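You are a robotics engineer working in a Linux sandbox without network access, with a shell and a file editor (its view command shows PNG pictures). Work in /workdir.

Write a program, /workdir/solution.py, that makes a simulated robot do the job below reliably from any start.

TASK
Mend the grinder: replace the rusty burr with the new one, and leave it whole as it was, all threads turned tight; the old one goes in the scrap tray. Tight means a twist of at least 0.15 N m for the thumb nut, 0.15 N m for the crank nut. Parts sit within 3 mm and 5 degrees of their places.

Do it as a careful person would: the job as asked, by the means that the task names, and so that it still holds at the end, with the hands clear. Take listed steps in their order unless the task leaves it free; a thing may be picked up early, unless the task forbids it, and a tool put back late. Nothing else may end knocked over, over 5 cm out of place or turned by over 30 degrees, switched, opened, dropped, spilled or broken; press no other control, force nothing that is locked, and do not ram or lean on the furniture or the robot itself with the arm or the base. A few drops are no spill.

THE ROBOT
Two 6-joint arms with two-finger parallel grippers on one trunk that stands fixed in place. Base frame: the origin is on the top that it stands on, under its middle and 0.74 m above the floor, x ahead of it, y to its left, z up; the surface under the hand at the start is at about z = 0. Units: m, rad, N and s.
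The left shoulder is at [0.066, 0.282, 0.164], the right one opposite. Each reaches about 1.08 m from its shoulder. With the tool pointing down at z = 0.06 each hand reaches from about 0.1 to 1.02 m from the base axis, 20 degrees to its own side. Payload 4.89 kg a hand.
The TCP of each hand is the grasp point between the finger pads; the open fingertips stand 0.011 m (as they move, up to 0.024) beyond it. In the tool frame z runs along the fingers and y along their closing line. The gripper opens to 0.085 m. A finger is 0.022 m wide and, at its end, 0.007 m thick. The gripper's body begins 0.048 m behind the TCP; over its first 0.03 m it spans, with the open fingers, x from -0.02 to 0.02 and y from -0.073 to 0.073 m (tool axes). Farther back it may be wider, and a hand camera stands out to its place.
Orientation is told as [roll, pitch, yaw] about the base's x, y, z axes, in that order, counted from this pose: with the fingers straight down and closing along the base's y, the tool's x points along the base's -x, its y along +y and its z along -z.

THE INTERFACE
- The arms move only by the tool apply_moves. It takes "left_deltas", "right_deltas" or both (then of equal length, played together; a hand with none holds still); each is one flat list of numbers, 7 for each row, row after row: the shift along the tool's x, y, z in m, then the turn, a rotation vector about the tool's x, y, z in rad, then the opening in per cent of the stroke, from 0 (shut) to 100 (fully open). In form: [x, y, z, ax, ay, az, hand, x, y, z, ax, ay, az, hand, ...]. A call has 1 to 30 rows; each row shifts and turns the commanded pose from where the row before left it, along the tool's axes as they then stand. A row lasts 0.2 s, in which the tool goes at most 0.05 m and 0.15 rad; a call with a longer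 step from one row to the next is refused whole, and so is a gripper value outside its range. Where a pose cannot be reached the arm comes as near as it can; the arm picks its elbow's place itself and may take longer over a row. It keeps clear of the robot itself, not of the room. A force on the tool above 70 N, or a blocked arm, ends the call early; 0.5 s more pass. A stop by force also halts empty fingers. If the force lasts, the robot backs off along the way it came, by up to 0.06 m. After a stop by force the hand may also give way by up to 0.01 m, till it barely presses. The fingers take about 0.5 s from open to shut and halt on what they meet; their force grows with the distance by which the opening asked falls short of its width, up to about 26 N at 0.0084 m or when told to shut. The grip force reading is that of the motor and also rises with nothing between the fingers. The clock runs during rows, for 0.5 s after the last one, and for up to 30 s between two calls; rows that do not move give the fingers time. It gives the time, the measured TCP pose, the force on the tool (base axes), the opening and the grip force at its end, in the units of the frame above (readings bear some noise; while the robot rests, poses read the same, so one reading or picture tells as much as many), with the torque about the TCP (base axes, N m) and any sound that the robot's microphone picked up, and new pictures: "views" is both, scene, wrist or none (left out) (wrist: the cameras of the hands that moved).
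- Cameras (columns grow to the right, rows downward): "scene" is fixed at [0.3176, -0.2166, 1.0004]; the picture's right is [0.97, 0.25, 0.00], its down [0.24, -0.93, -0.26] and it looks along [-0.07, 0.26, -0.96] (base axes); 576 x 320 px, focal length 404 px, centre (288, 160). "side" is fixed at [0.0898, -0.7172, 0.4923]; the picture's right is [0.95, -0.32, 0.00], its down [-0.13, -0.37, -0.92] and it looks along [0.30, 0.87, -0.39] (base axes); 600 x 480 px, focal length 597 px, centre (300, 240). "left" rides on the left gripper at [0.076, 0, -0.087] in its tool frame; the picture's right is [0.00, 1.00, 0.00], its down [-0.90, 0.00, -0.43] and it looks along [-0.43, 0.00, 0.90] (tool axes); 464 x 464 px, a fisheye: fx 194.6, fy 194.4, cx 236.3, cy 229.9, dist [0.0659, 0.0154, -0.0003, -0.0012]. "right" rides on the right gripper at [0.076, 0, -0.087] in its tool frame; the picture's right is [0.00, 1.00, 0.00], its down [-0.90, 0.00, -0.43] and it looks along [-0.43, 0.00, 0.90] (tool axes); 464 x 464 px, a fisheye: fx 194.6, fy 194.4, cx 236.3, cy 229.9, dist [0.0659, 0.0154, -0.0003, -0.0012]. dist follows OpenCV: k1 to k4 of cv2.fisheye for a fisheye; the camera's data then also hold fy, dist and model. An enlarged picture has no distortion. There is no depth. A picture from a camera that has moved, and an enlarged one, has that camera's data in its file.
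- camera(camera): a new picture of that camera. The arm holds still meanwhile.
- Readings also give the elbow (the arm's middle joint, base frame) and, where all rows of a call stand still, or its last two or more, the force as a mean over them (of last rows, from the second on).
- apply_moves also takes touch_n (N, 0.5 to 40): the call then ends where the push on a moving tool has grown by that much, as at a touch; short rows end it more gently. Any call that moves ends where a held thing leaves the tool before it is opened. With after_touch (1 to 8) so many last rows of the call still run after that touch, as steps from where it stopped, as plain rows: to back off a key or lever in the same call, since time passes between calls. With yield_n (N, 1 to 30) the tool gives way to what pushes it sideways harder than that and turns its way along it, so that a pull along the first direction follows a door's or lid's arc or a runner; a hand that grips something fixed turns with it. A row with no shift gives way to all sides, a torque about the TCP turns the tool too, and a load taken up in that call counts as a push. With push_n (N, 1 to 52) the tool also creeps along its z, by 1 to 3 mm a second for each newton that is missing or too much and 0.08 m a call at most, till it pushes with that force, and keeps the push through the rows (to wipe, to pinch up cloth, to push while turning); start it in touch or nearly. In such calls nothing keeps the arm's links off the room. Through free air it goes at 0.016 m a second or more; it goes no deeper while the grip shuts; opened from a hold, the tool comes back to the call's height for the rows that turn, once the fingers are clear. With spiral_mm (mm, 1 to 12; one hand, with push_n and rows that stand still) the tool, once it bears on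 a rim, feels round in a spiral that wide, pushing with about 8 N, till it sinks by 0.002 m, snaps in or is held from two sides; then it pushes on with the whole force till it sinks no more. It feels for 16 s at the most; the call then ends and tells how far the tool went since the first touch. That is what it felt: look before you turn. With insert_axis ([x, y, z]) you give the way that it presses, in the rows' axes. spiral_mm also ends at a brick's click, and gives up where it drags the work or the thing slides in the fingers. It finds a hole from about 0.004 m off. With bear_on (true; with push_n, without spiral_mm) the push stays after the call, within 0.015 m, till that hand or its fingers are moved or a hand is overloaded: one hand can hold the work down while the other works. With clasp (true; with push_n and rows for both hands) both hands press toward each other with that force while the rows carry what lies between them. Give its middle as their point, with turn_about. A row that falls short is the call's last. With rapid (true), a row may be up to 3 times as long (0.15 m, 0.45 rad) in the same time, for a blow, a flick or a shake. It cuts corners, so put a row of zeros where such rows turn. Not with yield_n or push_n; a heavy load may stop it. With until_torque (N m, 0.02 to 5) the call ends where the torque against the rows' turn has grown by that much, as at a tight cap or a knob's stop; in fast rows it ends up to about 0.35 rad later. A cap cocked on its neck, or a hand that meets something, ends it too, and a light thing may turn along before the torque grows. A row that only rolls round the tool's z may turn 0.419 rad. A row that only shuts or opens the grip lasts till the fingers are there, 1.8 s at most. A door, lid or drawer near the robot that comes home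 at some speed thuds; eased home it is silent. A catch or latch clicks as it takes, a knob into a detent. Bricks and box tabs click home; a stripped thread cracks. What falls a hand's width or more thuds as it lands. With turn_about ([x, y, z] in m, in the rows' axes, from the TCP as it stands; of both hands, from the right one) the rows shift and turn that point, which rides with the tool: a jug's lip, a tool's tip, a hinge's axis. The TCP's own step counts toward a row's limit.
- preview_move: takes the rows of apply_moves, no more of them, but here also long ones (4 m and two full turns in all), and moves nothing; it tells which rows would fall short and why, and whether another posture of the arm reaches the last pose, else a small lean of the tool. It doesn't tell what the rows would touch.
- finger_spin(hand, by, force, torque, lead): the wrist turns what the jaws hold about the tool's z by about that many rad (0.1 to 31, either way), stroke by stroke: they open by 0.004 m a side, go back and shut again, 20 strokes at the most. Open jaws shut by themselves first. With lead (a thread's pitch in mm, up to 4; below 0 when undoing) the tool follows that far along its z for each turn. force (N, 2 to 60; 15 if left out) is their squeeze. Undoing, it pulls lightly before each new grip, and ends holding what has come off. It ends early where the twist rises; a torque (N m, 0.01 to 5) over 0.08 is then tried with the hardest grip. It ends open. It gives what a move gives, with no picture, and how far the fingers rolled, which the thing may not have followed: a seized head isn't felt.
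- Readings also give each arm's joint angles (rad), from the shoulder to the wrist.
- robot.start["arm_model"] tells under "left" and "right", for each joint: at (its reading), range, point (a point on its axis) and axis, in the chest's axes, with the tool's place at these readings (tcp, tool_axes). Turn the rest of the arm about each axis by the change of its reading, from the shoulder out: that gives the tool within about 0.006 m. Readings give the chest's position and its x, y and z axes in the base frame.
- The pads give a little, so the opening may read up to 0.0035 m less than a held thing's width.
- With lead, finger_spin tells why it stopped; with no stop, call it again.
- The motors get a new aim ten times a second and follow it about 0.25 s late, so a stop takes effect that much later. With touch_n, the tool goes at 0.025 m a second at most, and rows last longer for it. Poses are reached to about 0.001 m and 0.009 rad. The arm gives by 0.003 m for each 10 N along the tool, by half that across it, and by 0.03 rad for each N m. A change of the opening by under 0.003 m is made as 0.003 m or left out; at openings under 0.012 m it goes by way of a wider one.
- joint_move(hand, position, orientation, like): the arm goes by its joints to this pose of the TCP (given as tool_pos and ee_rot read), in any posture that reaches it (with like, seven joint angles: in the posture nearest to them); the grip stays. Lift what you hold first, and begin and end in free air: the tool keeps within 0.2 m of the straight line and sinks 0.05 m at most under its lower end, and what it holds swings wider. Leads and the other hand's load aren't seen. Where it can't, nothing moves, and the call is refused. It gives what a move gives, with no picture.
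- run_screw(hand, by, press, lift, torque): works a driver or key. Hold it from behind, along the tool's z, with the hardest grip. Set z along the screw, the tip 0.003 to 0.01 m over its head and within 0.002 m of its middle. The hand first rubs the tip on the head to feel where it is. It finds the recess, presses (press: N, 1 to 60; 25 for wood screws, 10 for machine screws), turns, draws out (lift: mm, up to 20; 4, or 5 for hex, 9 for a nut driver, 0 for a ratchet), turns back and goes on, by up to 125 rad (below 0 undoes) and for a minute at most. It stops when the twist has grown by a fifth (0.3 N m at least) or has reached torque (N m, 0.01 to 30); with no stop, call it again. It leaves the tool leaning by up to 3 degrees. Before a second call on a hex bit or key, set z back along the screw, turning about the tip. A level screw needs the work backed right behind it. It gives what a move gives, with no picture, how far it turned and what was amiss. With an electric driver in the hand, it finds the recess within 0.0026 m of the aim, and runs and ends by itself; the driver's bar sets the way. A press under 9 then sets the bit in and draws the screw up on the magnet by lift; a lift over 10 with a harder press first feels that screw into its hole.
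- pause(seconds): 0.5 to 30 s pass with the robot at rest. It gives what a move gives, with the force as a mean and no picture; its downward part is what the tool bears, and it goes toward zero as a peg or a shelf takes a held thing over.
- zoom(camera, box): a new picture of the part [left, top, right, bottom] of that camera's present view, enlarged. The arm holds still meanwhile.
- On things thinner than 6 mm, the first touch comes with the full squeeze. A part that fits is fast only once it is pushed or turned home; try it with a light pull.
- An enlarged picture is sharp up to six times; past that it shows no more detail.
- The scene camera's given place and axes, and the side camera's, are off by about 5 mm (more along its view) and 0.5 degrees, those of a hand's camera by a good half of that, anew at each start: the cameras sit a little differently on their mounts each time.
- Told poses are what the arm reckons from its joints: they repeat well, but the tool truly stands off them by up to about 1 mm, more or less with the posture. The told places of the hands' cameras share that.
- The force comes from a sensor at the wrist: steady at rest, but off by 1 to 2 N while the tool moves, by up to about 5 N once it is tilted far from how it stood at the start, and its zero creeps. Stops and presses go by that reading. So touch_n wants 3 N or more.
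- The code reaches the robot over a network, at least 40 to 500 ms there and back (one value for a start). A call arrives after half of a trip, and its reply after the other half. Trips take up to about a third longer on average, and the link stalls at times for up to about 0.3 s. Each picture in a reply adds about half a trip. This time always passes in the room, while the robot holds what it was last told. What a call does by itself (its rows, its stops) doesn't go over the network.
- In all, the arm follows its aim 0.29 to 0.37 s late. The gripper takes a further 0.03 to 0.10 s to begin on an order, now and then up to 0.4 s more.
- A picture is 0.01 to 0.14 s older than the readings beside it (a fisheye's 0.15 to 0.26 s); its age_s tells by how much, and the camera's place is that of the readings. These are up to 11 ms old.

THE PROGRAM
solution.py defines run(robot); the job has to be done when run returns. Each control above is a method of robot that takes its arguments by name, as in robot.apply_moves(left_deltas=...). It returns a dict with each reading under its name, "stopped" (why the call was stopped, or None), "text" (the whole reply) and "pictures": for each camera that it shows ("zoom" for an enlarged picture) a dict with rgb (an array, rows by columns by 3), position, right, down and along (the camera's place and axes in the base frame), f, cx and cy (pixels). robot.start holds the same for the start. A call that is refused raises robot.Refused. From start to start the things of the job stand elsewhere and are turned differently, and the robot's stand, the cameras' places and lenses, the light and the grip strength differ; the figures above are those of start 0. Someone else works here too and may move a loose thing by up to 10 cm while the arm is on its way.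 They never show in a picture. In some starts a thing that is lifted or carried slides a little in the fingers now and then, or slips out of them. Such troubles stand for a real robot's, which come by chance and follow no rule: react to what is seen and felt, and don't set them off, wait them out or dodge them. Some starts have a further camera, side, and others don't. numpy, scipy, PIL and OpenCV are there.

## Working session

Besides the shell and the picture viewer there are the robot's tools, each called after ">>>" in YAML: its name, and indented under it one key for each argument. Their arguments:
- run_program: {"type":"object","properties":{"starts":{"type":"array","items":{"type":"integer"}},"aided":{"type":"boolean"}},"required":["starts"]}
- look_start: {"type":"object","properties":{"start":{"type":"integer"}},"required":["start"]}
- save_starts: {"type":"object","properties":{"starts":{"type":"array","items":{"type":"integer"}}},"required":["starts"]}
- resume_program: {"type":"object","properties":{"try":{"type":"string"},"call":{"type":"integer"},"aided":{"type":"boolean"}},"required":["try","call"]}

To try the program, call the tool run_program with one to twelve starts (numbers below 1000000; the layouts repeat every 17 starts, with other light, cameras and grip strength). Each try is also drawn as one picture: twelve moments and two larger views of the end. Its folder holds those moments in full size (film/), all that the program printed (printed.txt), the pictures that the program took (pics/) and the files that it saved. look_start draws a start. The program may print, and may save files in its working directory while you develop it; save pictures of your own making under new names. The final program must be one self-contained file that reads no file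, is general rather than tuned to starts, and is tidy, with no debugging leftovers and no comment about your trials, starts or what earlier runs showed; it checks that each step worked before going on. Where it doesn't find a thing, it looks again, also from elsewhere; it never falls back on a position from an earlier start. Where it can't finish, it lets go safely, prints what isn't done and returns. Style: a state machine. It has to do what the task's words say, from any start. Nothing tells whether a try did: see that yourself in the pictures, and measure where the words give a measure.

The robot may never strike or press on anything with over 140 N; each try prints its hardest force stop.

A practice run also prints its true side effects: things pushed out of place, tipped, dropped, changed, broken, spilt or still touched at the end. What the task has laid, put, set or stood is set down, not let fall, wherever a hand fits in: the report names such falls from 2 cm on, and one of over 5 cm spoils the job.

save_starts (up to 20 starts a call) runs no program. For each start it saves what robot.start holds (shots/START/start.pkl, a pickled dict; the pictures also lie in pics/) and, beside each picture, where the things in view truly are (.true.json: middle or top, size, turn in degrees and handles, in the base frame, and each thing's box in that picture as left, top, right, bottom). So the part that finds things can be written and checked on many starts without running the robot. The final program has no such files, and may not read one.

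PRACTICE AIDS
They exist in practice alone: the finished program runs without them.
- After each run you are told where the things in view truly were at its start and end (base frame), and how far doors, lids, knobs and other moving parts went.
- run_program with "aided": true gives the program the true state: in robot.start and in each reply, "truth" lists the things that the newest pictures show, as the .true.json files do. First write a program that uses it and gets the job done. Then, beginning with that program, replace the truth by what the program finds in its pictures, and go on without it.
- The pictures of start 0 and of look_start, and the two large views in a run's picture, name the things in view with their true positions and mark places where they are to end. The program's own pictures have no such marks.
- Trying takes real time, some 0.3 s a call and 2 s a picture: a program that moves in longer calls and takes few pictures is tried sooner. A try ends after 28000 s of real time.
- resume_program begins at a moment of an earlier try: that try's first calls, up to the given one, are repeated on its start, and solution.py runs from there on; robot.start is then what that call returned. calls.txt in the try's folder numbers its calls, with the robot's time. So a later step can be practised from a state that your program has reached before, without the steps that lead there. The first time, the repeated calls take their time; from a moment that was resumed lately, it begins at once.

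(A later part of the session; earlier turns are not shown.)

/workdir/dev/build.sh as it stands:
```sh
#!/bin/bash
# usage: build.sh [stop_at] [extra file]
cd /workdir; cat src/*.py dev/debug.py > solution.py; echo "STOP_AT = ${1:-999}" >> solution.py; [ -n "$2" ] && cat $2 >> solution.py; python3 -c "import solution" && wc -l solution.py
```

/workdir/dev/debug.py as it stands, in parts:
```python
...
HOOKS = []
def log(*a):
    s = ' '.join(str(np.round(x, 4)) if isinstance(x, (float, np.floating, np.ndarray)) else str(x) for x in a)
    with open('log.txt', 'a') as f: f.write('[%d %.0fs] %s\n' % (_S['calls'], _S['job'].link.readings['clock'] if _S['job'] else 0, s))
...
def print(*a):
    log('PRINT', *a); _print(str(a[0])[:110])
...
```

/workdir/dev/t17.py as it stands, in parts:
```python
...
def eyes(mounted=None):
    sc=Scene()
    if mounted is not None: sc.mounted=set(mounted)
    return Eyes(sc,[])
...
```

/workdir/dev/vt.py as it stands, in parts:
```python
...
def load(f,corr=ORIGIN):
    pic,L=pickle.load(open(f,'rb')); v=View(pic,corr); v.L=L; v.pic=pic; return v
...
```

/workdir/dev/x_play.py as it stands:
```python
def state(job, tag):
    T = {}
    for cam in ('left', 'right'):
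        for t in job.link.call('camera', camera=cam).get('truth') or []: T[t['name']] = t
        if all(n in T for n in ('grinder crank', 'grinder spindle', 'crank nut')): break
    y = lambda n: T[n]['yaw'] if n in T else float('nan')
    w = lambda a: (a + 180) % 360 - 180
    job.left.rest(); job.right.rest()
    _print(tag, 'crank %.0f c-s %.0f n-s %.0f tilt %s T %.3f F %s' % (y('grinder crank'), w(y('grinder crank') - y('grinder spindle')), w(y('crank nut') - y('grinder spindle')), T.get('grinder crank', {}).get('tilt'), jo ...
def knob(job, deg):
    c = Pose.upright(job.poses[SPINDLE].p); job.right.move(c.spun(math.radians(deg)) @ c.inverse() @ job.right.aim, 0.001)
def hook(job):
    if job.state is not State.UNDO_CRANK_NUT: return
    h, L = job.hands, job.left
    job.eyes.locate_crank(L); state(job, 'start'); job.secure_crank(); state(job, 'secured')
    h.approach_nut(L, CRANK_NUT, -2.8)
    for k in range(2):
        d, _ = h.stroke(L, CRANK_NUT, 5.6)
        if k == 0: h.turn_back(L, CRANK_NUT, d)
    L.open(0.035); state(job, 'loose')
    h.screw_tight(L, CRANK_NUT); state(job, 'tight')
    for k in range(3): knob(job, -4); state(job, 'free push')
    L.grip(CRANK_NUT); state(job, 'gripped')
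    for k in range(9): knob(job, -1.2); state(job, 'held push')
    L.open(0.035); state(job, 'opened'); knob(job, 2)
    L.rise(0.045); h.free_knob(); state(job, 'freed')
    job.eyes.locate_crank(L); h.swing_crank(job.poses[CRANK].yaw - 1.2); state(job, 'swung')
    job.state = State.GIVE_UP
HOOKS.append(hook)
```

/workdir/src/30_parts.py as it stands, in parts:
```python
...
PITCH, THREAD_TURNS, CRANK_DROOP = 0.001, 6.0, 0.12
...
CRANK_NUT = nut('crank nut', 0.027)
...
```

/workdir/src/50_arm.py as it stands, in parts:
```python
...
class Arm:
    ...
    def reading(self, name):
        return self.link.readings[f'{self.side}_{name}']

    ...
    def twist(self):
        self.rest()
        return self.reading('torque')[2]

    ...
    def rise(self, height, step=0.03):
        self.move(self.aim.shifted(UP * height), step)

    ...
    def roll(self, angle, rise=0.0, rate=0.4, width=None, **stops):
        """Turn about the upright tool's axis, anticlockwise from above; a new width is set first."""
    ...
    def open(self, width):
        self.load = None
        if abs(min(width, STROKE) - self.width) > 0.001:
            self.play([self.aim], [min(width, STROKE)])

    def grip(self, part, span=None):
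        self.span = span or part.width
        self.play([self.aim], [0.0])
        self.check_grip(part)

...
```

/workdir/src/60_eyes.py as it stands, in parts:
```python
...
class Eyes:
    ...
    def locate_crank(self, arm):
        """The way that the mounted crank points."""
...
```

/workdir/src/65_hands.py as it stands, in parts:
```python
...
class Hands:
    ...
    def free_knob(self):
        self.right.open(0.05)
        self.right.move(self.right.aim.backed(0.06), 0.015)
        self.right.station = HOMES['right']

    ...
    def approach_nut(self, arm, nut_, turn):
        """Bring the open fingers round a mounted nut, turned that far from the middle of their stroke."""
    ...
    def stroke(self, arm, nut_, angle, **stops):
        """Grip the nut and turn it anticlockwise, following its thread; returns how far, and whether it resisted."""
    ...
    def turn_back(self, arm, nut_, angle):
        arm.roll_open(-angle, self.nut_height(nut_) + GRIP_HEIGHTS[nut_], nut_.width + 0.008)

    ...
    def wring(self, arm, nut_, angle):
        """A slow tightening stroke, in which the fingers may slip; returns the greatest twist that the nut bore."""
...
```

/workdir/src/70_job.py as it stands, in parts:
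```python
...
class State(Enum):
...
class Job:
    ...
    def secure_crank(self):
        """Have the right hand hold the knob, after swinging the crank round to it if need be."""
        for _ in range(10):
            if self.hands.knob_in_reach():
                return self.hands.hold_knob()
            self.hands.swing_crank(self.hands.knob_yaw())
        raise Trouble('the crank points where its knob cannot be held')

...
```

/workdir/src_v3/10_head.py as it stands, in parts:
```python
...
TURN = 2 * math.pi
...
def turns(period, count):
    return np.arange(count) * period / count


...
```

```bash
cd /workdir && cat src/50_arm.py | sed -n 1,303p
```

```text
# ---------------------------------------------------------------- an arm, its gripper and its camera

ROWS_PER_CALL = 30
ROUTE_MARGIN = 0.015
WORK_CENTRE = vec(0.34, 0, 0)
HOMES = {'left': tool_pose((0.42, 0.42, 0.40), 0), 'right': tool_pose((0.42, -0.38, 0.40), 0)}


class Link:
    """The robot, and its newest readings."""

    def __init__(self, robot):
        self.robot = robot
        self.readings = dict(robot.start)

    def call(self, control, **arguments):
        try:
            reply = getattr(self.robot, control)(**arguments)
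        except self.robot.Refused as refusal:
            raise Trouble(f'{control} was refused: {refusal}')
        self.readings.update(reply)
        return reply


class Arm:
    def __init__(self, link, scene, side):
        self.link, self.scene, self.side = link, scene, side
        self.other = None
        self.aim = self.pose
        self.station = HOMES[side]
        self.width = min(self.reading('opening'), STROKE)
        self.load, self.hold, self.span = None, None, 0.0
        self.refused = []
        self.lens = View(link.readings['pictures'][side])
        self.mount = self.pose.inverse() @ self.lens.told
        self.correction = ORIGIN
        self.table_tone = None
        self.at_rest = True

    # readings

    def reading(self, name):
        return self.link.readings[f'{self.side}_{name}']

    @property
    def pose(self):
        return Pose(vec(*self.reading('tool_pos')),
                    Rotation.from_euler('xyz', self.reading('ee_rot')).as_matrix() @ TOOL_DOWN)

    def rest(self):
        if not self.at_rest:
            self.link.call('pause', seconds=0.5)
            self.at_rest = True

    def force(self):
        self.rest()
        return vec(*self.reading('wrist_force'))

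    def twist(self):
        self.rest()
        return self.reading('torque')[2]

    def picture(self, points=None, margin=0.0):
        """A new picture; with points, an enlarged one that shows them with about that margin."""
        self.rest()
        if points is None:
            picture = self.link.call('camera', camera=self.side)['pictures'][self.side]
        else:
            local = (self.pose @ self.mount @ self.correction).inverse().apply(np.atleast_2d(points))
            pixels = self.lens.centre + self.lens.focal * image_plane(local, self.lens.dist)
            half = np.ptp(pixels, axis=0).max() / 2 + self.lens.focal[0] * margin / np.linalg.norm(local.mean(0))
            half = np.clip(half, 39, 150)
            u, v = np.clip((pixels.min(0) + pixels.max(0)) / 2, half, len(self.lens.rgb) - half)
            box = [int(round(bound)) for bound in (u - half, v - half, u + half, v + half)]
            picture = self.link.call('zoom', camera=self.side, box=box)['pictures']['zoom']
        return View(picture, self.correction, self.pose, gripper_blocks(self.reading('opening')))

    # planning

    def spheres(self, pose):
        posture = Posture(self.side, [pose])
        hand = posture.carried(np.vstack([HAND_SPHERES, finger_spheres(self.width)]))
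        return np.hstack([hand, posture.wrist, posture.fore, posture.upper])[0]

    def room(self, poses, width=None, ignore=(), working=True):
        """The clearance along a run of tool poses; below zero where the arm cannot stand so.

        At working poses the fingers need only not touch, and the other arm counts as at its station.
        """
        posture = Posture(self.side, poses)
        if posture.slack < (0.05 if working else 0.0) or any(alike(a, b) for a in self.refused for b in poses):
            return -1.0
        ignore = (*ignore, self.load)
        fingers = posture.carried(finger_spheres(self.width if width is None else width))
        body = np.hstack([posture.carried(HAND_SPHERES), posture.wrist])
        outer = np.hstack([fingers, body])
        if working:
            if self.scene.room(fingers, ignore) < 0.001 or (outer @ vec(0, 0, 1, -1)).min() < -0.0005:
                return -1.0
        else:
            load = placed(self.load.spheres, self.hold) if self.load else NOTHING
            body = outer = np.hstack([outer, posture.carried(load)])
        links = np.hstack([posture.fore, posture.upper])
        other = self.other.spheres(self.other.station if working else self.other.aim)
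        return min(self.scene.room(np.hstack([body, links]), ignore),
                   1.0 if working else float((outer @ vec(0, 0, 1, -1)).min()),
                   gap(np.hstack([body, links]), other) - 0.02,
                   gap(fingers, other[len(HAND_SPHERES) + fingers.shape[1]:]) - 0.03,
                   gap(outer, FIXTURES), gap(links, POLE) + 0.025, gap_to_chairs(np.hstack([outer, posture.fore])),
                   gap(outer, posture.upper) - 0.028, gap(posture.carried(HAND_SPHERES), posture.fore[:, :6]))

    def route(self, start, goal):
        """The lowest free way to the goal: straight up, across, straight down."""
        def room(poses):
            return self.room(poses, working=False)

        least_up, least_down = (min(ROUTE_MARGIN, room([pose])) - 0.003 for pose in (start, goal))
        top = max(start.p[2], goal.p[2])
        for height in (*(top + np.arange(0, 0.36, 0.025)), *np.arange(top - 0.025, 0.1, -0.025)):
            over_start, over_goal = (Pose(at_height(pose.p, height), pose.R) for pose in (start, goal))
            up, down = glide(start, over_start), glide(over_goal, goal)
            if room(up) < least_up or room(down) < least_down:
                continue
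            for bulge, whole_turns in itertools.product((0, 0.08, 0.16), (0, 1, -1)):
                across = glide(over_start, over_goal, whole_turns=whole_turns)
                if bulge:
                    middle = across[(len(across) - 1) // 2].shifted(vec(bulge, 0, 0))
                    across = glide(over_start, middle) + glide(middle, over_goal)
                if room([over_start] + across) >= ROUTE_MARGIN:
                    return up + [over_start] + across + [over_goal] + down
        raise NoRoom(f'the {self.side} arm finds no free way')

    def neutral_yaw(self, point):
        """The yaw of an upright tool at that point with its last joint in the middle of its range."""
        return float(Posture(self.side, [tool_pose(point, 0)]).azimuth[0])

    def effort(self, goal):
        """Roughly how many rows it takes to get there."""
        rolls = [Posture(self.side, [pose]).roll[0] for pose in (self.aim, goal)]
        return max(np.linalg.norm(goal.p - self.aim.p) / 0.04, abs(rolls[0] - rolls[1]) / 0.14)

    # moving

    def play(self, poses, widths=None, **stops):
        """Go through the poses, one a row; returns why the move was stopped, or None."""
        widths = widths or [self.width] * len(poses)
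        for first in range(0, len(poses), ROWS_PER_CALL):
            rows, aim = [], self.aim
            for pose, width in zip(poses[first:first + ROWS_PER_CALL], widths[first:]):
                step, aim = aim.inverse() @ pose, pose
                rows += [round(float(v), 6) for v in (*step.p, *rotvec_of(step.R), 100 * width / STROKE)]
            stopped = self.link.call('apply_moves', **{f'{self.side}_deltas': rows}, **stops)['stopped']
            self.aim, self.width, self.at_rest = self.pose if stopped else aim, width, False
            if stopped:
                return stopped
        return None

    def follow(self, poses):
        """Go through free air; if the arm does not get there, try the rest of the way once more."""
        goal = poses[-1]
        for _ in range(2):
            stopped = self.play(poses)
            self.check_load()
            if stopped:
                raise Trouble(f'the {self.side} arm was {stopped}')
            if math.dist(self.pose.p, goal.p) < 0.008:
                return
            self.rest()
            self.aim = self.pose
            poses = glide(self.aim, goal, 0.02)
        self.refused.append(goal)
        raise Trouble(f'the {self.side} arm fell short')

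    def move(self, goal, step=0.03):
        self.follow(glide(self.aim, goal, step))

    def rise(self, height, step=0.03):
        self.move(self.aim.shifted(UP * height), step)

    def reach(self, goal, step=0.02):
        """Move there, and take out what the joints leave over."""
        self.move(goal, step)
        for _ in range(3):
            self.rest()
            error = goal.inverse() @ self.pose
            askew = np.linalg.norm(rotvec_of(error.R)) > 0.005
            if np.linalg.norm(error.p) < 0.0004 and not askew:
                break
            self.aim = Pose((self.pose.p + goal.p) / 2, self.pose.R if askew else goal.R)
            self.move(goal)

    def feel(self, goal, step=0.001, force=4.0):
        """Creep toward the goal; true if something was touched on the way."""
        return self.play(glide(self.aim, goal, step), touch_n=force) is not None

    def travel(self, goal):
        """Send the other arm to its station, and go there; by way of home if there is no direct way."""
        moves = [(self.other, self.other.station)] * (math.dist(self.other.aim.p, self.other.station.p) > 0.02)
        for arm, end in moves + [(self, goal)]:
            if arm.at_rest and np.linalg.norm(rotvec_of(arm.aim.R.T @ arm.pose.R)) > 0.01:
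                arm.aim = arm.pose
            try:
                way = arm.route(arm.aim, end)
            except NoRoom:
                way = arm.route(arm.aim, HOMES[arm.side]) + arm.route(HOMES[arm.side], end)
            arm.follow(way)

    def roll(self, angle, rise=0.0, rate=0.4, width=None, **stops):
        """Turn about the upright tool's axis, anticlockwise from above; a new width is set first."""
        count = max(1, math.ceil(abs(angle) / rate))
        poses = [self.aim @ Pose.upright(-UP * rise * i / count, -angle * i / count) for i in range(count + 1)]
        if Posture(self.side, poses).slack < 0:
            raise Trouble(f'the {self.side} wrist cannot turn that far')
        if width is None:
            return self.play(poses[1:], **stops)
        self.width = width
        return self.play(poses, **stops)

    def roll_open(self, angle, height, width):
        """Let go, and turn back to that true height; the commanded height creeps from grip to grip."""
        self.aim, rise = Pose(at_height(self.aim.p, self.pose.p[2]), self.aim.R), height - self.pose.p[2]
        if abs(rise) > 0.0008:
            self.play([self.aim, self.aim.shifted(UP * rise)], [width, width])
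            rise = 0.0
        self.roll(angle, rise, width=width)

    def open(self, width):
        self.load = None
        if abs(min(width, STROKE) - self.width) > 0.001:
            self.play([self.aim], [min(width, STROKE)])

    def grip(self, part, span=None):
        self.span = span or part.width
        self.play([self.aim], [0.0])
        self.check_grip(part)

    def holds(self):
        return max(self.span - 0.005, 0.001) < self.reading('opening') < self.span + 0.003

    def check_grip(self, part):
        if not self.holds():
            raise Trouble(f'the {part.name} is not in the {self.side} fingers')

    def check_load(self):
        if self.load:
            self.scene.poses[self.load] = self.pose @ self.hold
            self.check_grip(self.load)

    def take(self, part):
        """The gripped part now goes with the hand."""
        self.load, self.hold = part, self.pose.inverse() @ self.scene.poses[part]
        self.scene.mounted.discard(part)

    def carrying_to(self, pose):
        """The tool pose that brings the load to that pose."""
        return pose @ self.hold.inverse()

    # looking

    def viewpoint(self, point, height):
        """A tool pose with the camera that high over the point, or as nearly over it as there is room."""
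        inward = unit(at_height(WORK_CENTRE - point, 0))
        attitudes = [tool_axes(yaw, pitch) for pitch in (0.0, 0.45) for yaw in tool_yaw(self.aim) + turns(TURN, 12)]
        options = []
        for offset in (UP * 0, UP * 0.06, inward * 0.07, inward * 0.14 + UP * 0.1):
            poses = [Pose(point + UP * height + offset - axes @ self.mount.p, axes) for axes in attitudes]
            options += sorted(poses, key=lambda pose: self.effort(pose) + 200 * (1 + pose.axis[2]))
        return choose(options, self.room_to_pass, f'place for the {self.side} camera to look from', ample=0.018)

    def look_down(self, point, height, size):
        """An enlarged picture from above the point."""
        self.travel(self.viewpoint(point, height))
        return self.picture(point, size)

    def room_to_pass(self, pose):
        """The clearance at a pose that a route is to end at."""
        posture = Posture(self.side, [pose])
        load = placed(self.load.spheres, self.hold) if self.load else NOTHING
        ends = posture.carried(np.vstack([finger_spheres(self.width), load]))
        return min(self.room([pose]), self.scene.room(ends, [self.load]))


def alike(a, b):
    return np.linalg.norm(a.p - b.p) < 0.03 and np.trace(a.R.T @ b.R) > 2.75


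def choose(options, room, what, ample=0.025, least=0.004, further=()):
    """The first option with ample room, else the roomiest; further are more costly measures of its room."""
    best, most = None, least
    for option in options:
        clearance = room(option)
        for measure in further:
            if clearance > most:
                clearance = min(clearance, measure(option))
        if clearance >= ample:
            return option
        if clearance > most:
            best, most = option, clearance
    if best is None:
        raise NoRoom(f'there is no {what}')
    return best
```

```bash
cd /workdir && cat runs/031_start13/printed.txt; grep -n "wring" runs/031_start13/log.txt runs/031_start10/log.txt | cut -c1-170
```

```text
start crank 165 c-s 0 n-s 0 tilt 0 T 0.000 F [-0.4, 0.4, 0.0]
secured crank -55 c-s 0 n-s 0 tilt 0 T 0.010 F [-1.5, 0.3, -2.8]
loose crank -54 c-s 0 n-s -83 tilt 7 T 0.000 F [-1.4, 0.4, -2.9]
tight crank -58 c-s 5 n-s -133 tilt 0 T 0.020 F [-1.9, 0.5, -2.8]
free push crank -59 c-s 5 n-s -133 tilt 0 T 0.010 F [-2.2, 0.3, -2.5]
free push crank -63 c-s 5 n-s -134 tilt 0 T 0.020 F [-1.4, 0.7, -2.9]
free push crank -67 c-s 5 n-s -133 tilt 0 T 0.010 F [-1.7, 0.1, -3.2]
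gripped crank -67 c-s 5 n-s -133 tilt 0 T 0.010 F [-1.6, 0.0, -3.0]
held push crank -67 c-s 5 n-s -133 tilt 0 T -0.080 F [-0.3, 0.3, -3.1]
held push crank -68 c-s 5 n-s -133 tilt 0 T -0.160 F [-0.1, 1.4, -2.5]
held push crank -70 c-s 5 n-s -131 tilt 0 T -0.140 F [-0.1, 2.1, -3.7]
held push crank -71 c-s 4 n-s -131 tilt 0 T -0.170 F [0.3, 0.9, -3.3]
held push crank -72 c-s 5 n-s -129 tilt 0 T -0.150 F [0.3, 0.3, -3.0]
held push crank -73 c-s 5 n-s -128 tilt 0 T -0.150 F [0.3, -0.1, -3.1]
held push crank -74 c-s 5 n-s -127 tilt 0 T -0.160 F [0.3, 0.4, -2.2]
held push crank -75 c-s 5 n-s -126 tilt 0 T -0.170 F [0.2, -0.2, -3.1]
held push crank -77 c-s 4 n-s -125 tilt 0 T -0.120 F [-1.2, 0.4, -2.9]
opened crank -78 c-s 4 n-s -125 tilt 0 T 0.010 F [-2.9, 0.1, -3.0]
freed crank -78 c-s 4 n-s -125 tilt 0 T 0.000 F [-2.8, 0.2, -3.4]
swung crank -146 c-s 5 n-s -124 tilt 0 T 0.000 F [-0.3, -0.2, -0.1]
Not done: the rusty burr is not in the scrap tray; the new burr is not fitted; the first thumb nut is not fitt
END calls 307 troubles 0
runs/031_start13/log.txt:23:[159 296s]   wring 0.70 turns 5.91 peak 0.05 | ank nut z 0.205 yaw -26.0 | spindle z 0.137 yaw -62.0
runs/031_start13/log.txt:24:[170 309s]   wring 0.70 turns 6.02 peak 0.25 | ank nut z 0.205 yaw -63.0 | spindle z 0.137 yaw -63.0
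runs/031_start13/log.txt:25:[181 323s]   wring 0.70 turns 6.13 peak 0.16 | ank nut z 0.205 yaw -102.0 | spindle z 0.137 yaw -62.0
runs/031_start13/log.txt:26:[192 336s]   wring 0.70 turns 6.25 peak 0.28 | ank nut z 0.205 yaw -140.0 | spindle z 0.137 yaw -63.0
runs/031_start13/log.txt:27:[203 350s]   wring 0.70 turns 6.36 peak 0.35 | ank nut z 0.205 yaw -169.0 | spindle z 0.137 yaw -63.0
runs/031_start13/log.txt:28:[214 364s]   wring 0.70 turns 6.47 peak 0.44 | ank nut z 0.204 yaw 164.0 | spindle z 0.137 yaw -63.0
runs/031_start10/log.txt:22:[168 293s]   wring 0.70 turns 5.91 peak 0.04 | ank nut z 0.205 yaw -25.0 | spindle z 0.137 yaw -60.0
runs/031_start10/log.txt:23:[179 305s]   wring 0.70 turns 6.02 peak 0.18 | ank nut z 0.205 yaw -54.0 | spindle z 0.137 yaw -60.0
runs/031_start10/log.txt:24:[190 319s]   wring 0.70 turns 6.13 peak 0.41 | ank nut z 0.205 yaw -74.0 | spindle z 0.137 yaw -60.0
runs/031_start10/log.txt:25:[202 332s]   wring 0.70 turns 6.25 peak 0.18 | ank nut z 0.205 yaw -112.0 | spindle z 0.137 yaw -60.0
runs/031_start10/log.txt:26:[213 344s]   wring 0.70 turns 6.36 peak 0.26 | ank nut z 0.205 yaw -141.0 | spindle z 0.137 yaw -61.0
runs/031_start10/log.txt:27:[224 356s]   wring 0.70 turns 6.47 peak 0.31 | ank nut z 0.205 yaw -169.0 | spindle z 0.137 yaw -61.0
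runs/031_start10/log.txt:28:[235 368s]   wring 0.70 turns 6.58 peak 0.40 | ank nut z 0.205 yaw 164.0 | spindle z 0.137 yaw -61.0
```

```bash
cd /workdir
python3 - <<'E'
s=open('dev/x_play.py').read()
i=s.index('def hook')
s=s[:i]+'''def hook(job):
    if job.state is not State.UNDO_CRANK_NUT: return
    h, L = job.hands, job.left
    job.eyes.locate_crank(L); job.secure_crank(); state(job, 'secured')
    h.approach_nut(L, CRANK_NUT, 0.0)
    def tw(a, tag):
        n = math.ceil(abs(a) / 0.09); T = []
        for _ in range(n):
            h.stroke(L, CRANK_NUT, a / n); T.append(L.reading('torque')[2])
        h.turn_back(L, CRANK_NUT, a); state(job, '%s pk %.2f' % (tag, max(T, key=abs)))
    for k in range(7): tw(-0.35, 'fwd')
    for k in range(9): tw(0.4, 'back')
    for k in range(5): tw(-0.27, 'fwd')
    tw(0.27, 'back')
    for k in range(3): tw(-0.27, 'fwd')
    tw(0.27, 'back')
    for k in range(3): tw(-0.27, 'fwd')
    L.rise(0.045); h.free_knob()
    job.state = State.GIVE_UP
HOOKS.append(hook)
'''
s=s.replace(" T %.3f F %s' %"," ' %").replace(", job.left.reading('torque')[2], job.right.reading('wrist_force')))","))")
open('dev/x_play2.py','w').write(s)
E
dev/build.sh 999 dev/x_play2.py; head -12 dev/x_play2.py
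```

```text
2525 solution.py
def state(job, tag):
    T = {}
    for cam in ('left', 'right'):
        for t in job.link.call('camera', camera=cam).get('truth') or []: T[t['name']] = t
        if all(n in T for n in ('grinder crank', 'grinder spindle', 'crank nut')): break
    y = lambda n: T[n]['yaw'] if n in T else float('nan')
    w = lambda a: (a + 180) % 360 - 180
    job.left.rest(); job.right.rest()
    _print(tag, 'crank %.0f c-s %.0f n-s %.0f tilt %s ' % (y('grinder crank'), w(y('grinder crank') - y('grinder spindle')), w(y('crank nut') - y('grinder spindle')), T.get('grinder crank', {}).get('tilt')))
def knob(job, deg):
    c = Pose.upright(job.poses[SPINDLE].p); job.right.move(c.spun(math.radians(deg)) @ c.inverse() @ job.right.aim, 0.001)
def hook(job):
```

>>> run_program:
  starts: [13,10]
  aided: true

```text
start 13: the program ran to its end; ended at 515 s after 348 calls; force stops 0; side effects: none; picture: runs/032_start13/film.png
truly, at the start (base frame, m): grinder box middle [0.373, 0.021, 0.053], turned -150.0 degrees; grounds box middle [0.361, 0.042, 0.035], turned -150.0 degrees; grinder spindle middle [0.373, 0.021, 0.137], turned 165.0 degrees; burr middle [0.406, 0.187, 0.025], turned 60.0 degrees; grinder hopper middle [0.373, 0.021, 0.133], turned -105.0 degrees; grinder crank middle [0.332, 0.032, 0.207], turned 165.0 degrees; thumb nut middle [0.395, 0.1, 0.101], turned -150.0 degrees; thumb nut middle [0.352, -0.058, 0.101], turned -150.0 degrees; crank nut middle [0.373, 0.021, 0.205], turned 165.0 degrees; rusty burr middle [0.373, 0.021, 0.107], turned 165.0 degrees; grinder scrap top [0.337, -0.209, 0.004], turned -108.0 degrees; scrap tray middle [0.337, -0.209, 0.013], turned -108.0 degrees; grinder leaflet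 middle [0.689, -0.016, 0.133], turned -100.0 degrees
truly, at the end (base frame, m): grinder box middle [0.373, 0.021, 0.053], turned -150.0 degrees; grounds box middle [0.361, 0.042, 0.035], turned -150.0 degrees; grinder spindle middle [0.374, 0.021, 0.137], turned -57.0 degrees; burr middle [0.406, 0.187, 0.025], turned 60.0 degrees; grinder hopper middle [0.373, 0.021, 0.133], turned -105.0 degrees; grinder crank middle [0.397, -0.015, 0.207], turned -57.0 degrees; thumb nut middle [0.395, 0.1, 0.101], turned -150.0 degrees; thumb nut middle [0.352, -0.058, 0.101], turned -150.0 degrees; crank nut middle [0.374, 0.02, 0.205], turned -109.0 degrees; rusty burr middle [0.373, 0.021, 0.107], turned -57.0 degrees; grinder scrap top [0.337, -0.209, 0.004], turned -108.0 degrees; scrap tray middle [0.337, -0.209, 0.013], turned -108.0 degrees; spares board middle [0.36, 0.239, 0.013], turned -98.0 degrees
secured crank -54 c-s 0 n-s 0 tilt 0 
fwd pk 0.12 crank -57 c-s 0 n-s -16 tilt 0 
fwd pk 0.16 crank -57 c-s 0 n-s -35 tilt 1 
fwd pk 0.20 crank -57 c-s 0 n-s -53 tilt 1 
fwd pk 0.25 crank -56 c-s 1 n-s -72 tilt 0 
fwd pk 0.27 crank -57 c-s 1 n-s -89 tilt 0 
fwd pk 0.32 crank -57 c-s 1 n-s -102 tilt 0 
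fwd pk 0.35 crank -57 c-s 1 n-s -106 tilt 0 
back pk -0.27 crank -53 c-s 2 n-s -95 tilt 0 
back pk -0.25 crank -53 c-s 2 n-s -73 tilt 1 
back pk -0.17 crank -53 c-s 2 n-s -51 tilt 1 
back pk -0.15 crank -53 c-s 1 n-s -33 tilt 1 
back pk -0.11 crank -53 c-s 1 n-s -11 tilt 1 
back pk -0.14 crank -53 c-s 1 n-s 11 tilt 1 
back pk -0.07 crank -53 c-s 1 n-s 34 tilt 1 
back pk -0.02 crank -53 c-s -2 n-s 53 tilt 1 
back pk -0.03 crank -53 c-s -3 n-s 75 tilt 1 
fwd pk 0.04 crank -56 c-s -3 n-s 63 tilt 1 
fwd pk 0.04 crank -56 c-s -2 n-s 48 tilt 1 
fwd pk 0.04 crank -57 c-s -2 n-s 33 tilt 1 
fwd pk 0.02 crank -57 c-s 0 n-s 20 tilt 1 
fwd pk 0.21 crank -57 c-s 0 n-s 5 tilt 1 
back pk -0.14 crank -53 c-s 1 n-s 18 tilt 1 
fwd pk 0.19 crank -56 c-s 1 n-s 6 tilt 1 
fwd pk 0.09 crank -57 c-s 0 n-s -9 tilt 1 
fwd pk 0.11 crank -57 c-s 0 n-s -24 tilt 1 
back pk -0.05 crank -53 c-s 1 n-s -11 tilt 1 
fwd pk 0.11 crank -57 c-s 0 n-s -23 tilt 1 
fwd pk 0.15 crank -57 c-s 0 n-s -38 tilt 1 
fwd pk 0.19 crank -57 c-s 0 n-s -52 tilt 1 
Not done: the rusty burr is not in the scrap tray; the new burr is not fitted; the first thumb nut is not fitt
END calls 348 troubles 0

start 10: the program ran to its end; ended at 488 s after 360 calls; force stops 0; side effects: none; picture: runs/032_start10/film.png
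truly, at the start (base frame, m): grinder box middle [0.329, 0.037, 0.053], turned -91.0 degrees; grounds box middle [0.304, 0.038, 0.035], turned -91.0 degrees; grinder spindle middle [0.329, 0.037, 0.137], turned -136.0 degrees; burr middle [0.368, 0.309, 0.025], turned -80.0 degrees; grinder hopper middle [0.329, 0.037, 0.133], turned -46.0 degrees; grinder crank middle [0.298, 0.008, 0.207], turned -136.0 degrees; thumb nut middle [0.273, 0.097, 0.101], turned -91.0 degrees; thumb nut middle [0.386, -0.022, 0.101], turned -91.0 degrees; crank nut middle [0.329, 0.037, 0.205], turned -136.0 degrees; rusty burr middle [0.329, 0.037, 0.107], turned -136.0 degrees; grinder scrap top [0.392, -0.194, 0.004], turned -92.0 degrees; grinder leaflet middle [0.621, 0.107, 0.133], turned -95.0 degrees
truly, at the end (base frame, m): grinder box middle [0.329, 0.037, 0.053], turned -91.0 degrees; grounds box middle [0.304, 0.038, 0.035], turned -91.0 degrees; grinder spindle middle [0.33, 0.037, 0.137], turned -57.0 degrees; burr middle [0.368, 0.309, 0.025], turned -80.0 degrees; grinder hopper middle [0.329, 0.037, 0.133], turned -46.0 degrees; grinder crank middle [0.354, 0.002, 0.207], turned -56.0 degrees; thumb nut middle [0.273, 0.097, 0.101], turned -91.0 degrees; thumb nut middle [0.386, -0.022, 0.101], turned -91.0 degrees; crank nut middle [0.33, 0.037, 0.205], turned -100.0 degrees; rusty burr middle [0.329, 0.037, 0.107], turned -57.0 degrees; grinder scrap top [0.392, -0.194, 0.004], turned -92.0 degrees; spares board middle [0.399, 0.324, 0.013], turned -115.0 degrees; scrap tray middle [0.392, -0.194, 0.013], turned -92.0 degrees
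truly, parts that move: brown mailer left outer wall turns from 90 (shut) to 0 (open) degrees: 0 at the start, 0 to 0 on the way, 0 at the end; brown mailer left inner wall turns from 90 (shut) to 0 (open) degrees: 0 at the start, 0 to 0 on the way, 0 at the end
secured crank -54 c-s 0 n-s -1 tilt 0 
fwd pk 0.10 crank -56 c-s 0 n-s -18 tilt 0 
fwd pk 0.15 crank -56 c-s 0 n-s -37 tilt 0 
fwd pk 0.18 crank -56 c-s 0 n-s -47 tilt 1 
fwd pk 0.21 crank -56 c-s 0 n-s -66 tilt 1 
fwd pk 0.23 crank -56 c-s 1 n-s -75 tilt 1 
fwd pk 0.15 crank -56 c-s 1 n-s -93 tilt 1 
fwd pk 0.19 crank -56 c-s 1 n-s -106 tilt 1 
back pk -0.15 crank -53 c-s 1 n-s -96 tilt 1 
back pk -0.13 crank -52 c-s 1 n-s -75 tilt 1 
back pk -0.10 crank -52 c-s 1 n-s -52 tilt 1 
back pk -0.10 crank -52 c-s 1 n-s -31 tilt 1 
back pk -0.07 crank -52 c-s 1 n-s -8 tilt 1 
back pk -0.14 crank -52 c-s 1 n-s 14 tilt 1 
back pk -0.04 crank -53 c-s -1 n-s 35 tilt 1 
back pk -0.02 crank -52 c-s -3 n-s 55 tilt 1 
back pk -0.03 crank -52 c-s -3 n-s 77 tilt 1 
fwd pk 0.03 crank -56 c-s -3 n-s 66 tilt 1 
fwd pk 0.02 crank -56 c-s -3 n-s 51 tilt 1 
fwd pk 0.03 crank -55 c-s -1 n-s 37 tilt 1 
fwd pk 0.01 crank -55 c-s 1 n-s 24 tilt 1 
fwd pk 0.11 crank -56 c-s 1 n-s 11 tilt 1 
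back pk -0.08 crank -52 c-s 2 n-s 23 tilt 1 
fwd pk 0.11 crank -56 c-s 1 n-s 11 tilt 1 
fwd pk 0.29 crank -56 c-s 1 n-s -3 tilt 1 
fwd pk 0.08 crank -56 c-s 1 n-s -17 tilt 1 
back pk -0.08 crank -52 c-s 2 n-s -5 tilt 1 
fwd pk 0.08 crank -56 c-s 1 n-s -17 tilt 1 
fwd pk 0.12 crank -56 c-s 1 n-s -32 tilt 1 
fwd pk 0.14 crank -56 c-s 1 n-s -43 tilt 1 
Not done: the rusty burr is not in the scrap tray; the new burr is not fitted; the first thumb nut is not fitt
END calls 360 troubles 0
```

```bash
cd /workdir
python3 - <<'E'
import glob,pickle,os
w=lambda a,p=90:(a+p/2)%p-p/2
for d in sorted(glob.glob('runs/0[12]*')):
    fs=sorted(glob.glob(d+'/v/[0-9]*.pkl'))
    if not fs or not os.path.exists(d+'/log.txt'): continue
    if 'mended' not in open(d+'/log.txt').read() and '017' not in d: continue
    T={}
    for f in fs[-8:]:
        try: x=pickle.load(open(f,'rb'))
        except Exception as e: continue
        for t in x.get('truth') or []: T[t['name']]=t
    if 'grinder crank' in T and 'grinder spindle' in T:
        s=T['grinder spindle']['yaw']
        print(d,'c-s',w(T['grinder crank']['yaw']-s),'b-s',w(T['burr']['yaw']-s) if 'burr' in T else None, T['grinder crank']['tilt'])
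E
```

```text
runs/017_start11 c-s 5.0 b-s 15.0 0
runs/017_start15 c-s 0.0 b-s 10.0 5
runs/017_start3 c-s 4.0 b-s 10.0 0
runs/017_start4 c-s 0.0 b-s -38.0 0
runs/017_start6 c-s 4.0 b-s 8.0 0
runs/017_start8 c-s 5.0 b-s -36.0 0
runs/023_start10 c-s 5.0 b-s 0.0 1
runs/023_start12 c-s 4.0 b-s -1.0 0
runs/023_start15 c-s 5.0 b-s 0.0 0
runs/023_start17 c-s 4.0 b-s -1.0 1
runs/023_start21 c-s 5.0 b-s 0.0 0
runs/023_start22 c-s 5.0 b-s 0.0 0
runs/023_start3 c-s 5.0 b-s 0.0 0
runs/023_start8 c-s 4.0 b-s -1.0 1
runs/024_start18 c-s 4.0 b-s -1.0 0
runs/024_start2 c-s 4.0 b-s 0.0 0
runs/024_start20 c-s 5.0 b-s 0.0 0
runs/024_start23 c-s 5.0 b-s 0.0 0
runs/024_start24 c-s 4.0 b-s -1.0 0
runs/024_start30 c-s 4.0 b-s -1.0 0
runs/024_start31 c-s 4.0 b-s -1.0 0
runs/024_start33 c-s 5.0 b-s 0.0 0
runs/024_start43 c-s 4.0 b-s -2.0 0
runs/024_start6 c-s 5.0 b-s -1.0 0
runs/024_start7 c-s 4.0 b-s -1.0 0
runs/029_start34 c-s 5.0 b-s 0.0 0
runs/029_start35 c-s 5.0 b-s 0.0 0
runs/029_start39 c-s 5.0 b-s -1.0 0
runs/029_start44 c-s 5.0 b-s 0.0 0
runs/029_start46 c-s 5.0 b-s -1.0 0
```

```bash
cd /workdir && python3 - <<'E'
s=open('dev/x_play2.py').read()
i=s.index('def hook')
s=s[:i]+'''def hook(job):
    if job.state is not State.UNDO_CRANK_NUT: return
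    h, L, N = job.hands, job.left, CRANK_NUT
    job.eyes.locate_crank(L); job.secure_crank()
    h.approach_nut(L, N, -2.8)
    def onset():
        z, n = L.twist(), 0
        while n < 25:
            h.stroke(L, N, -0.09); n += 1
            if L.reading('torque')[2] - z > 0.08: break
        return n * 0.09
    for v in range(4):
        d, _ = h.stroke(L, N, 5.6)
        state(job, 'V%d loose' % v)
        to_go = (THREAD_TURNS - 0.2 - job.scene.turns[N]) * TURN
        d, _ = h.stroke(L, N, -to_go); h.turn_back(L, N, d); state(job, 'run down')
        a = 0.0
        if v == 0:
            a = onset(); state(job, 'onset'); h.stroke(L, N, 0.5); a -= 0.5; state(job, 'backed')
            knob(job, -8); state(job, 'pushed'); L.open(0.035); knob(job, 8)
        if v == 1:
            a = onset(); state(job, 'onset'); h.stroke(L, N, 0.8); a -= 0.8; state(job, 'backed')
        if v == 2:
            L.grip(N); knob(job, -14); state(job, 'pushed'); L.open(0.035)
        if v == 3:
            a = onset(); state(job, 'onset'); h.stroke(L, N, 0.5); a -= 0.5; state(job, 'backed')
            knob(job, -8); state(job, 'pushed')
        h.turn_back(L, N, -a); state(job, 'ready')
        for k in range(2 if v != 2 else 3): t = h.wring(L, N, 0.7); state(job, 'wrung %.2f' % t)
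        if v == 2: knob(job, 14)
        L.roll(-5.6)
    L.rise(0.045); h.free_knob()
    job.state = State.GIVE_UP
HOOKS.append(hook)
'''
open('dev/x_play3.py','w').write(s)
E
dev/build.sh 999 dev/x_play3.py
```

```text
2539 solution.py
```

>>> run_program:
  starts: [13,10]
  aided: true

```text
start 13: the program ran to its end; ended at 598 s after 380 calls; force stops 0; side effects: none; picture: runs/033_start13/film.png
truly, at the start (base frame, m): grinder box middle [0.373, 0.021, 0.053], turned -150.0 degrees; grounds box middle [0.361, 0.042, 0.035], turned -150.0 degrees; grinder spindle middle [0.373, 0.021, 0.137], turned 165.0 degrees; burr middle [0.406, 0.187, 0.025], turned 60.0 degrees; grinder hopper middle [0.373, 0.021, 0.133], turned -105.0 degrees; grinder crank middle [0.332, 0.032, 0.207], turned 165.0 degrees; thumb nut middle [0.395, 0.1, 0.101], turned -150.0 degrees; thumb nut middle [0.352, -0.058, 0.101], turned -150.0 degrees; crank nut middle [0.373, 0.021, 0.205], turned 165.0 degrees; rusty burr middle [0.373, 0.021, 0.107], turned 165.0 degrees; grinder scrap top [0.337, -0.209, 0.004], turned -108.0 degrees; scrap tray middle [0.337, -0.209, 0.013], turned -108.0 degrees; grinder leaflet middle [0.689, -0.016, 0.133], turned -100.0 degrees
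truly, at the end (base frame, m): grinder box middle [0.373, 0.021, 0.053], turned -150.0 degrees; grounds box middle [0.361, 0.042, 0.035], turned -150.0 degrees; grinder spindle middle [0.374, 0.021, 0.137], turned -64.0 degrees; burr middle [0.406, 0.187, 0.025], turned 60.0 degrees; grinder hopper middle [0.373, 0.021, 0.133], turned -105.0 degrees; grinder crank middle [0.391, -0.018, 0.207], turned -66.0 degrees; thumb nut middle [0.395, 0.1, 0.101], turned -150.0 degrees; thumb nut middle [0.352, -0.058, 0.101], turned -150.0 degrees; crank nut middle [0.374, 0.02, 0.205], turned -101.0 degrees; rusty burr middle [0.373, 0.021, 0.107], turned -66.0 degrees; grinder scrap top [0.337, -0.209, 0.004], turned -108.0 degrees; scrap tray middle [0.337, -0.209, 0.013], turned -108.0 degrees; spares board middle [0.36, 0.239, 0.013], turned -98.0 degrees
V0 loose crank -55 c-s -2 n-s -45 tilt 2 
run down crank -59 c-s 3 n-s 75 tilt 1 
onset crank -59 c-s 4 n-s 12 tilt 0 
backed crank -56 c-s 3 n-s 36 tilt 1 
pushed crank -63 c-s 1 n-s 41 tilt 1 
ready crank -59 c-s 3 n-s 41 tilt 1 
wrung 0.13 crank -59 c-s 4 n-s 9 tilt 1 
wrung 0.47 crank -59 c-s 5 n-s -12 tilt 1 
V1 loose crank -55 c-s -1 n-s -61 tilt 3 
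run down crank -58 c-s 3 n-s 104 tilt 2 
onset crank -59 c-s 5 n-s 11 tilt 0 
backed crank -55 c-s -4 n-s 44 tilt 1 
ready crank -56 c-s -4 n-s 45 tilt 1 
wrung 0.10 crank -59 c-s -1 n-s 11 tilt 0 
wrung 0.49 crank -59 c-s 0 n-s -16 tilt 1 
V2 loose crank -55 c-s -3 n-s -62 tilt 1 
run down crank -59 c-s 3 n-s 120 tilt 2 
pushed crank -70 c-s -5 n-s 123 tilt 2 
ready crank -70 c-s -4 n-s 123 tilt 2 
wrung 0.04 crank -73 c-s -2 n-s 88 tilt 2 
wrung 0.04 crank -73 c-s 0 n-s 50 tilt 1 
wrung 0.13 crank -73 c-s 1 n-s 11 tilt 1 
V3 loose crank -55 c-s -3 n-s -35 tilt 2 
run down crank -59 c-s 2 n-s 133 tilt 2 
onset crank -59 c-s 4 n-s 10 tilt 0 
backed crank -55 c-s -2 n-s 28 tilt 0 
pushed crank -63 c-s -4 n-s 34 tilt 1 
ready crank -63 c-s -4 n-s 34 tilt 1 
wrung 0.21 crank -66 c-s -2 n-s 3 tilt 0 
wrung 0.14 crank -66 c-s -2 n-s -37 tilt 0 
Not done: the rusty burr is not in the scrap tray; the new burr is not fitted; the first thumb nut is not fitt
END calls 380 troubles 0

start 10: the program ran to its end; ended at 563 s after 391 calls; force stops 0; side effects: none; picture: runs/033_start10/film.png
truly, at the start (base frame, m): grinder box middle [0.329, 0.037, 0.053], turned -91.0 degrees; grounds box middle [0.304, 0.038, 0.035], turned -91.0 degrees; grinder spindle middle [0.329, 0.037, 0.137], turned -136.0 degrees; burr middle [0.368, 0.309, 0.025], turned -80.0 degrees; grinder hopper middle [0.329, 0.037, 0.133], turned -46.0 degrees; grinder crank middle [0.298, 0.008, 0.207], turned -136.0 degrees; thumb nut middle [0.273, 0.097, 0.101], turned -91.0 degrees; thumb nut middle [0.386, -0.022, 0.101], turned -91.0 degrees; crank nut middle [0.329, 0.037, 0.205], turned -136.0 degrees; rusty burr middle [0.329, 0.037, 0.107], turned -136.0 degrees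; grinder scrap top [0.392, -0.194, 0.004], turned -92.0 degrees; grinder leaflet middle [0.621, 0.107, 0.133], turned -95.0 degrees
truly, at the end (base frame, m): grinder box middle [0.329, 0.037, 0.053], turned -91.0 degrees; grounds box middle [0.304, 0.038, 0.035], turned -91.0 degrees; grinder spindle middle [0.329, 0.037, 0.137], turned -62.0 degrees; burr middle [0.368, 0.309, 0.025], turned -80.0 degrees; grinder hopper middle [0.329, 0.037, 0.133], turned -46.0 degrees; grinder crank middle [0.349, -0.001, 0.207], turned -64.0 degrees; thumb nut middle [0.273, 0.097, 0.101], turned -91.0 degrees; thumb nut middle [0.386, -0.022, 0.101], turned -91.0 degrees; crank nut middle [0.33, 0.037, 0.205], turned -75.0 degrees; rusty burr middle [0.329, 0.037, 0.107], turned -64.0 degrees; grinder scrap top [0.392, -0.194, 0.004], turned -92.0 degrees; spares board middle [0.399, 0.324, 0.013], turned -115.0 degrees; scrap tray middle [0.392, -0.194, 0.013], turned -92.0 degrees
V0 loose crank -52 c-s -3 n-s -46 tilt 2 
run down crank -56 c-s 3 n-s 76 tilt 1 
onset crank -56 c-s 4 n-s 10 tilt 0 
backed crank -52 c-s 4 n-s 35 tilt 1 
pushed crank -60 c-s 2 n-s 40 tilt 1 
ready crank -56 c-s 3 n-s 40 tilt 1 
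wrung 0.19 crank -56 c-s 4 n-s 7 tilt 1 
wrung 0.45 crank -55 c-s 5 n-s -12 tilt 1 
V1 loose crank -52 c-s -2 n-s -61 tilt 2 
run down crank -55 c-s 3 n-s 106 tilt 1 
onset crank -56 c-s 5 n-s 11 tilt 0 
backed crank -53 c-s 0 n-s 49 tilt 1 
ready crank -53 c-s 0 n-s 49 tilt 1 
wrung 0.10 crank -56 c-s 1 n-s 13 tilt 1 
wrung 0.43 crank -56 c-s 1 n-s -12 tilt 1 
V2 loose crank -52 c-s -3 n-s -59 tilt 2 
run down crank -56 c-s 3 n-s 124 tilt 2 
pushed crank -67 c-s -5 n-s 127 tilt 2 
ready crank -67 c-s -4 n-s 127 tilt 2 
wrung 0.01 crank -70 c-s -2 n-s 92 tilt 2 
wrung 0.03 crank -70 c-s -1 n-s 53 tilt 1 
wrung 0.05 crank -70 c-s 2 n-s 16 tilt 1 
V3 loose crank -52 c-s -3 n-s -31 tilt 4 
run down crank -56 c-s 3 n-s 138 tilt 2 
onset crank -56 c-s 4 n-s 10 tilt 0 
backed crank -52 c-s 0 n-s 30 tilt 1 
pushed crank -60 c-s -2 n-s 36 tilt 1 
ready crank -61 c-s -2 n-s 37 tilt 1 
wrung 0.15 crank -64 c-s -1 n-s 9 tilt 0 
wrung 0.40 crank -64 c-s -2 n-s -13 tilt 1 
Not done: the rusty burr is not in the scrap tray; the new burr is not fitted; the first thumb nut is not fitt
END calls 391 troubles 0
```

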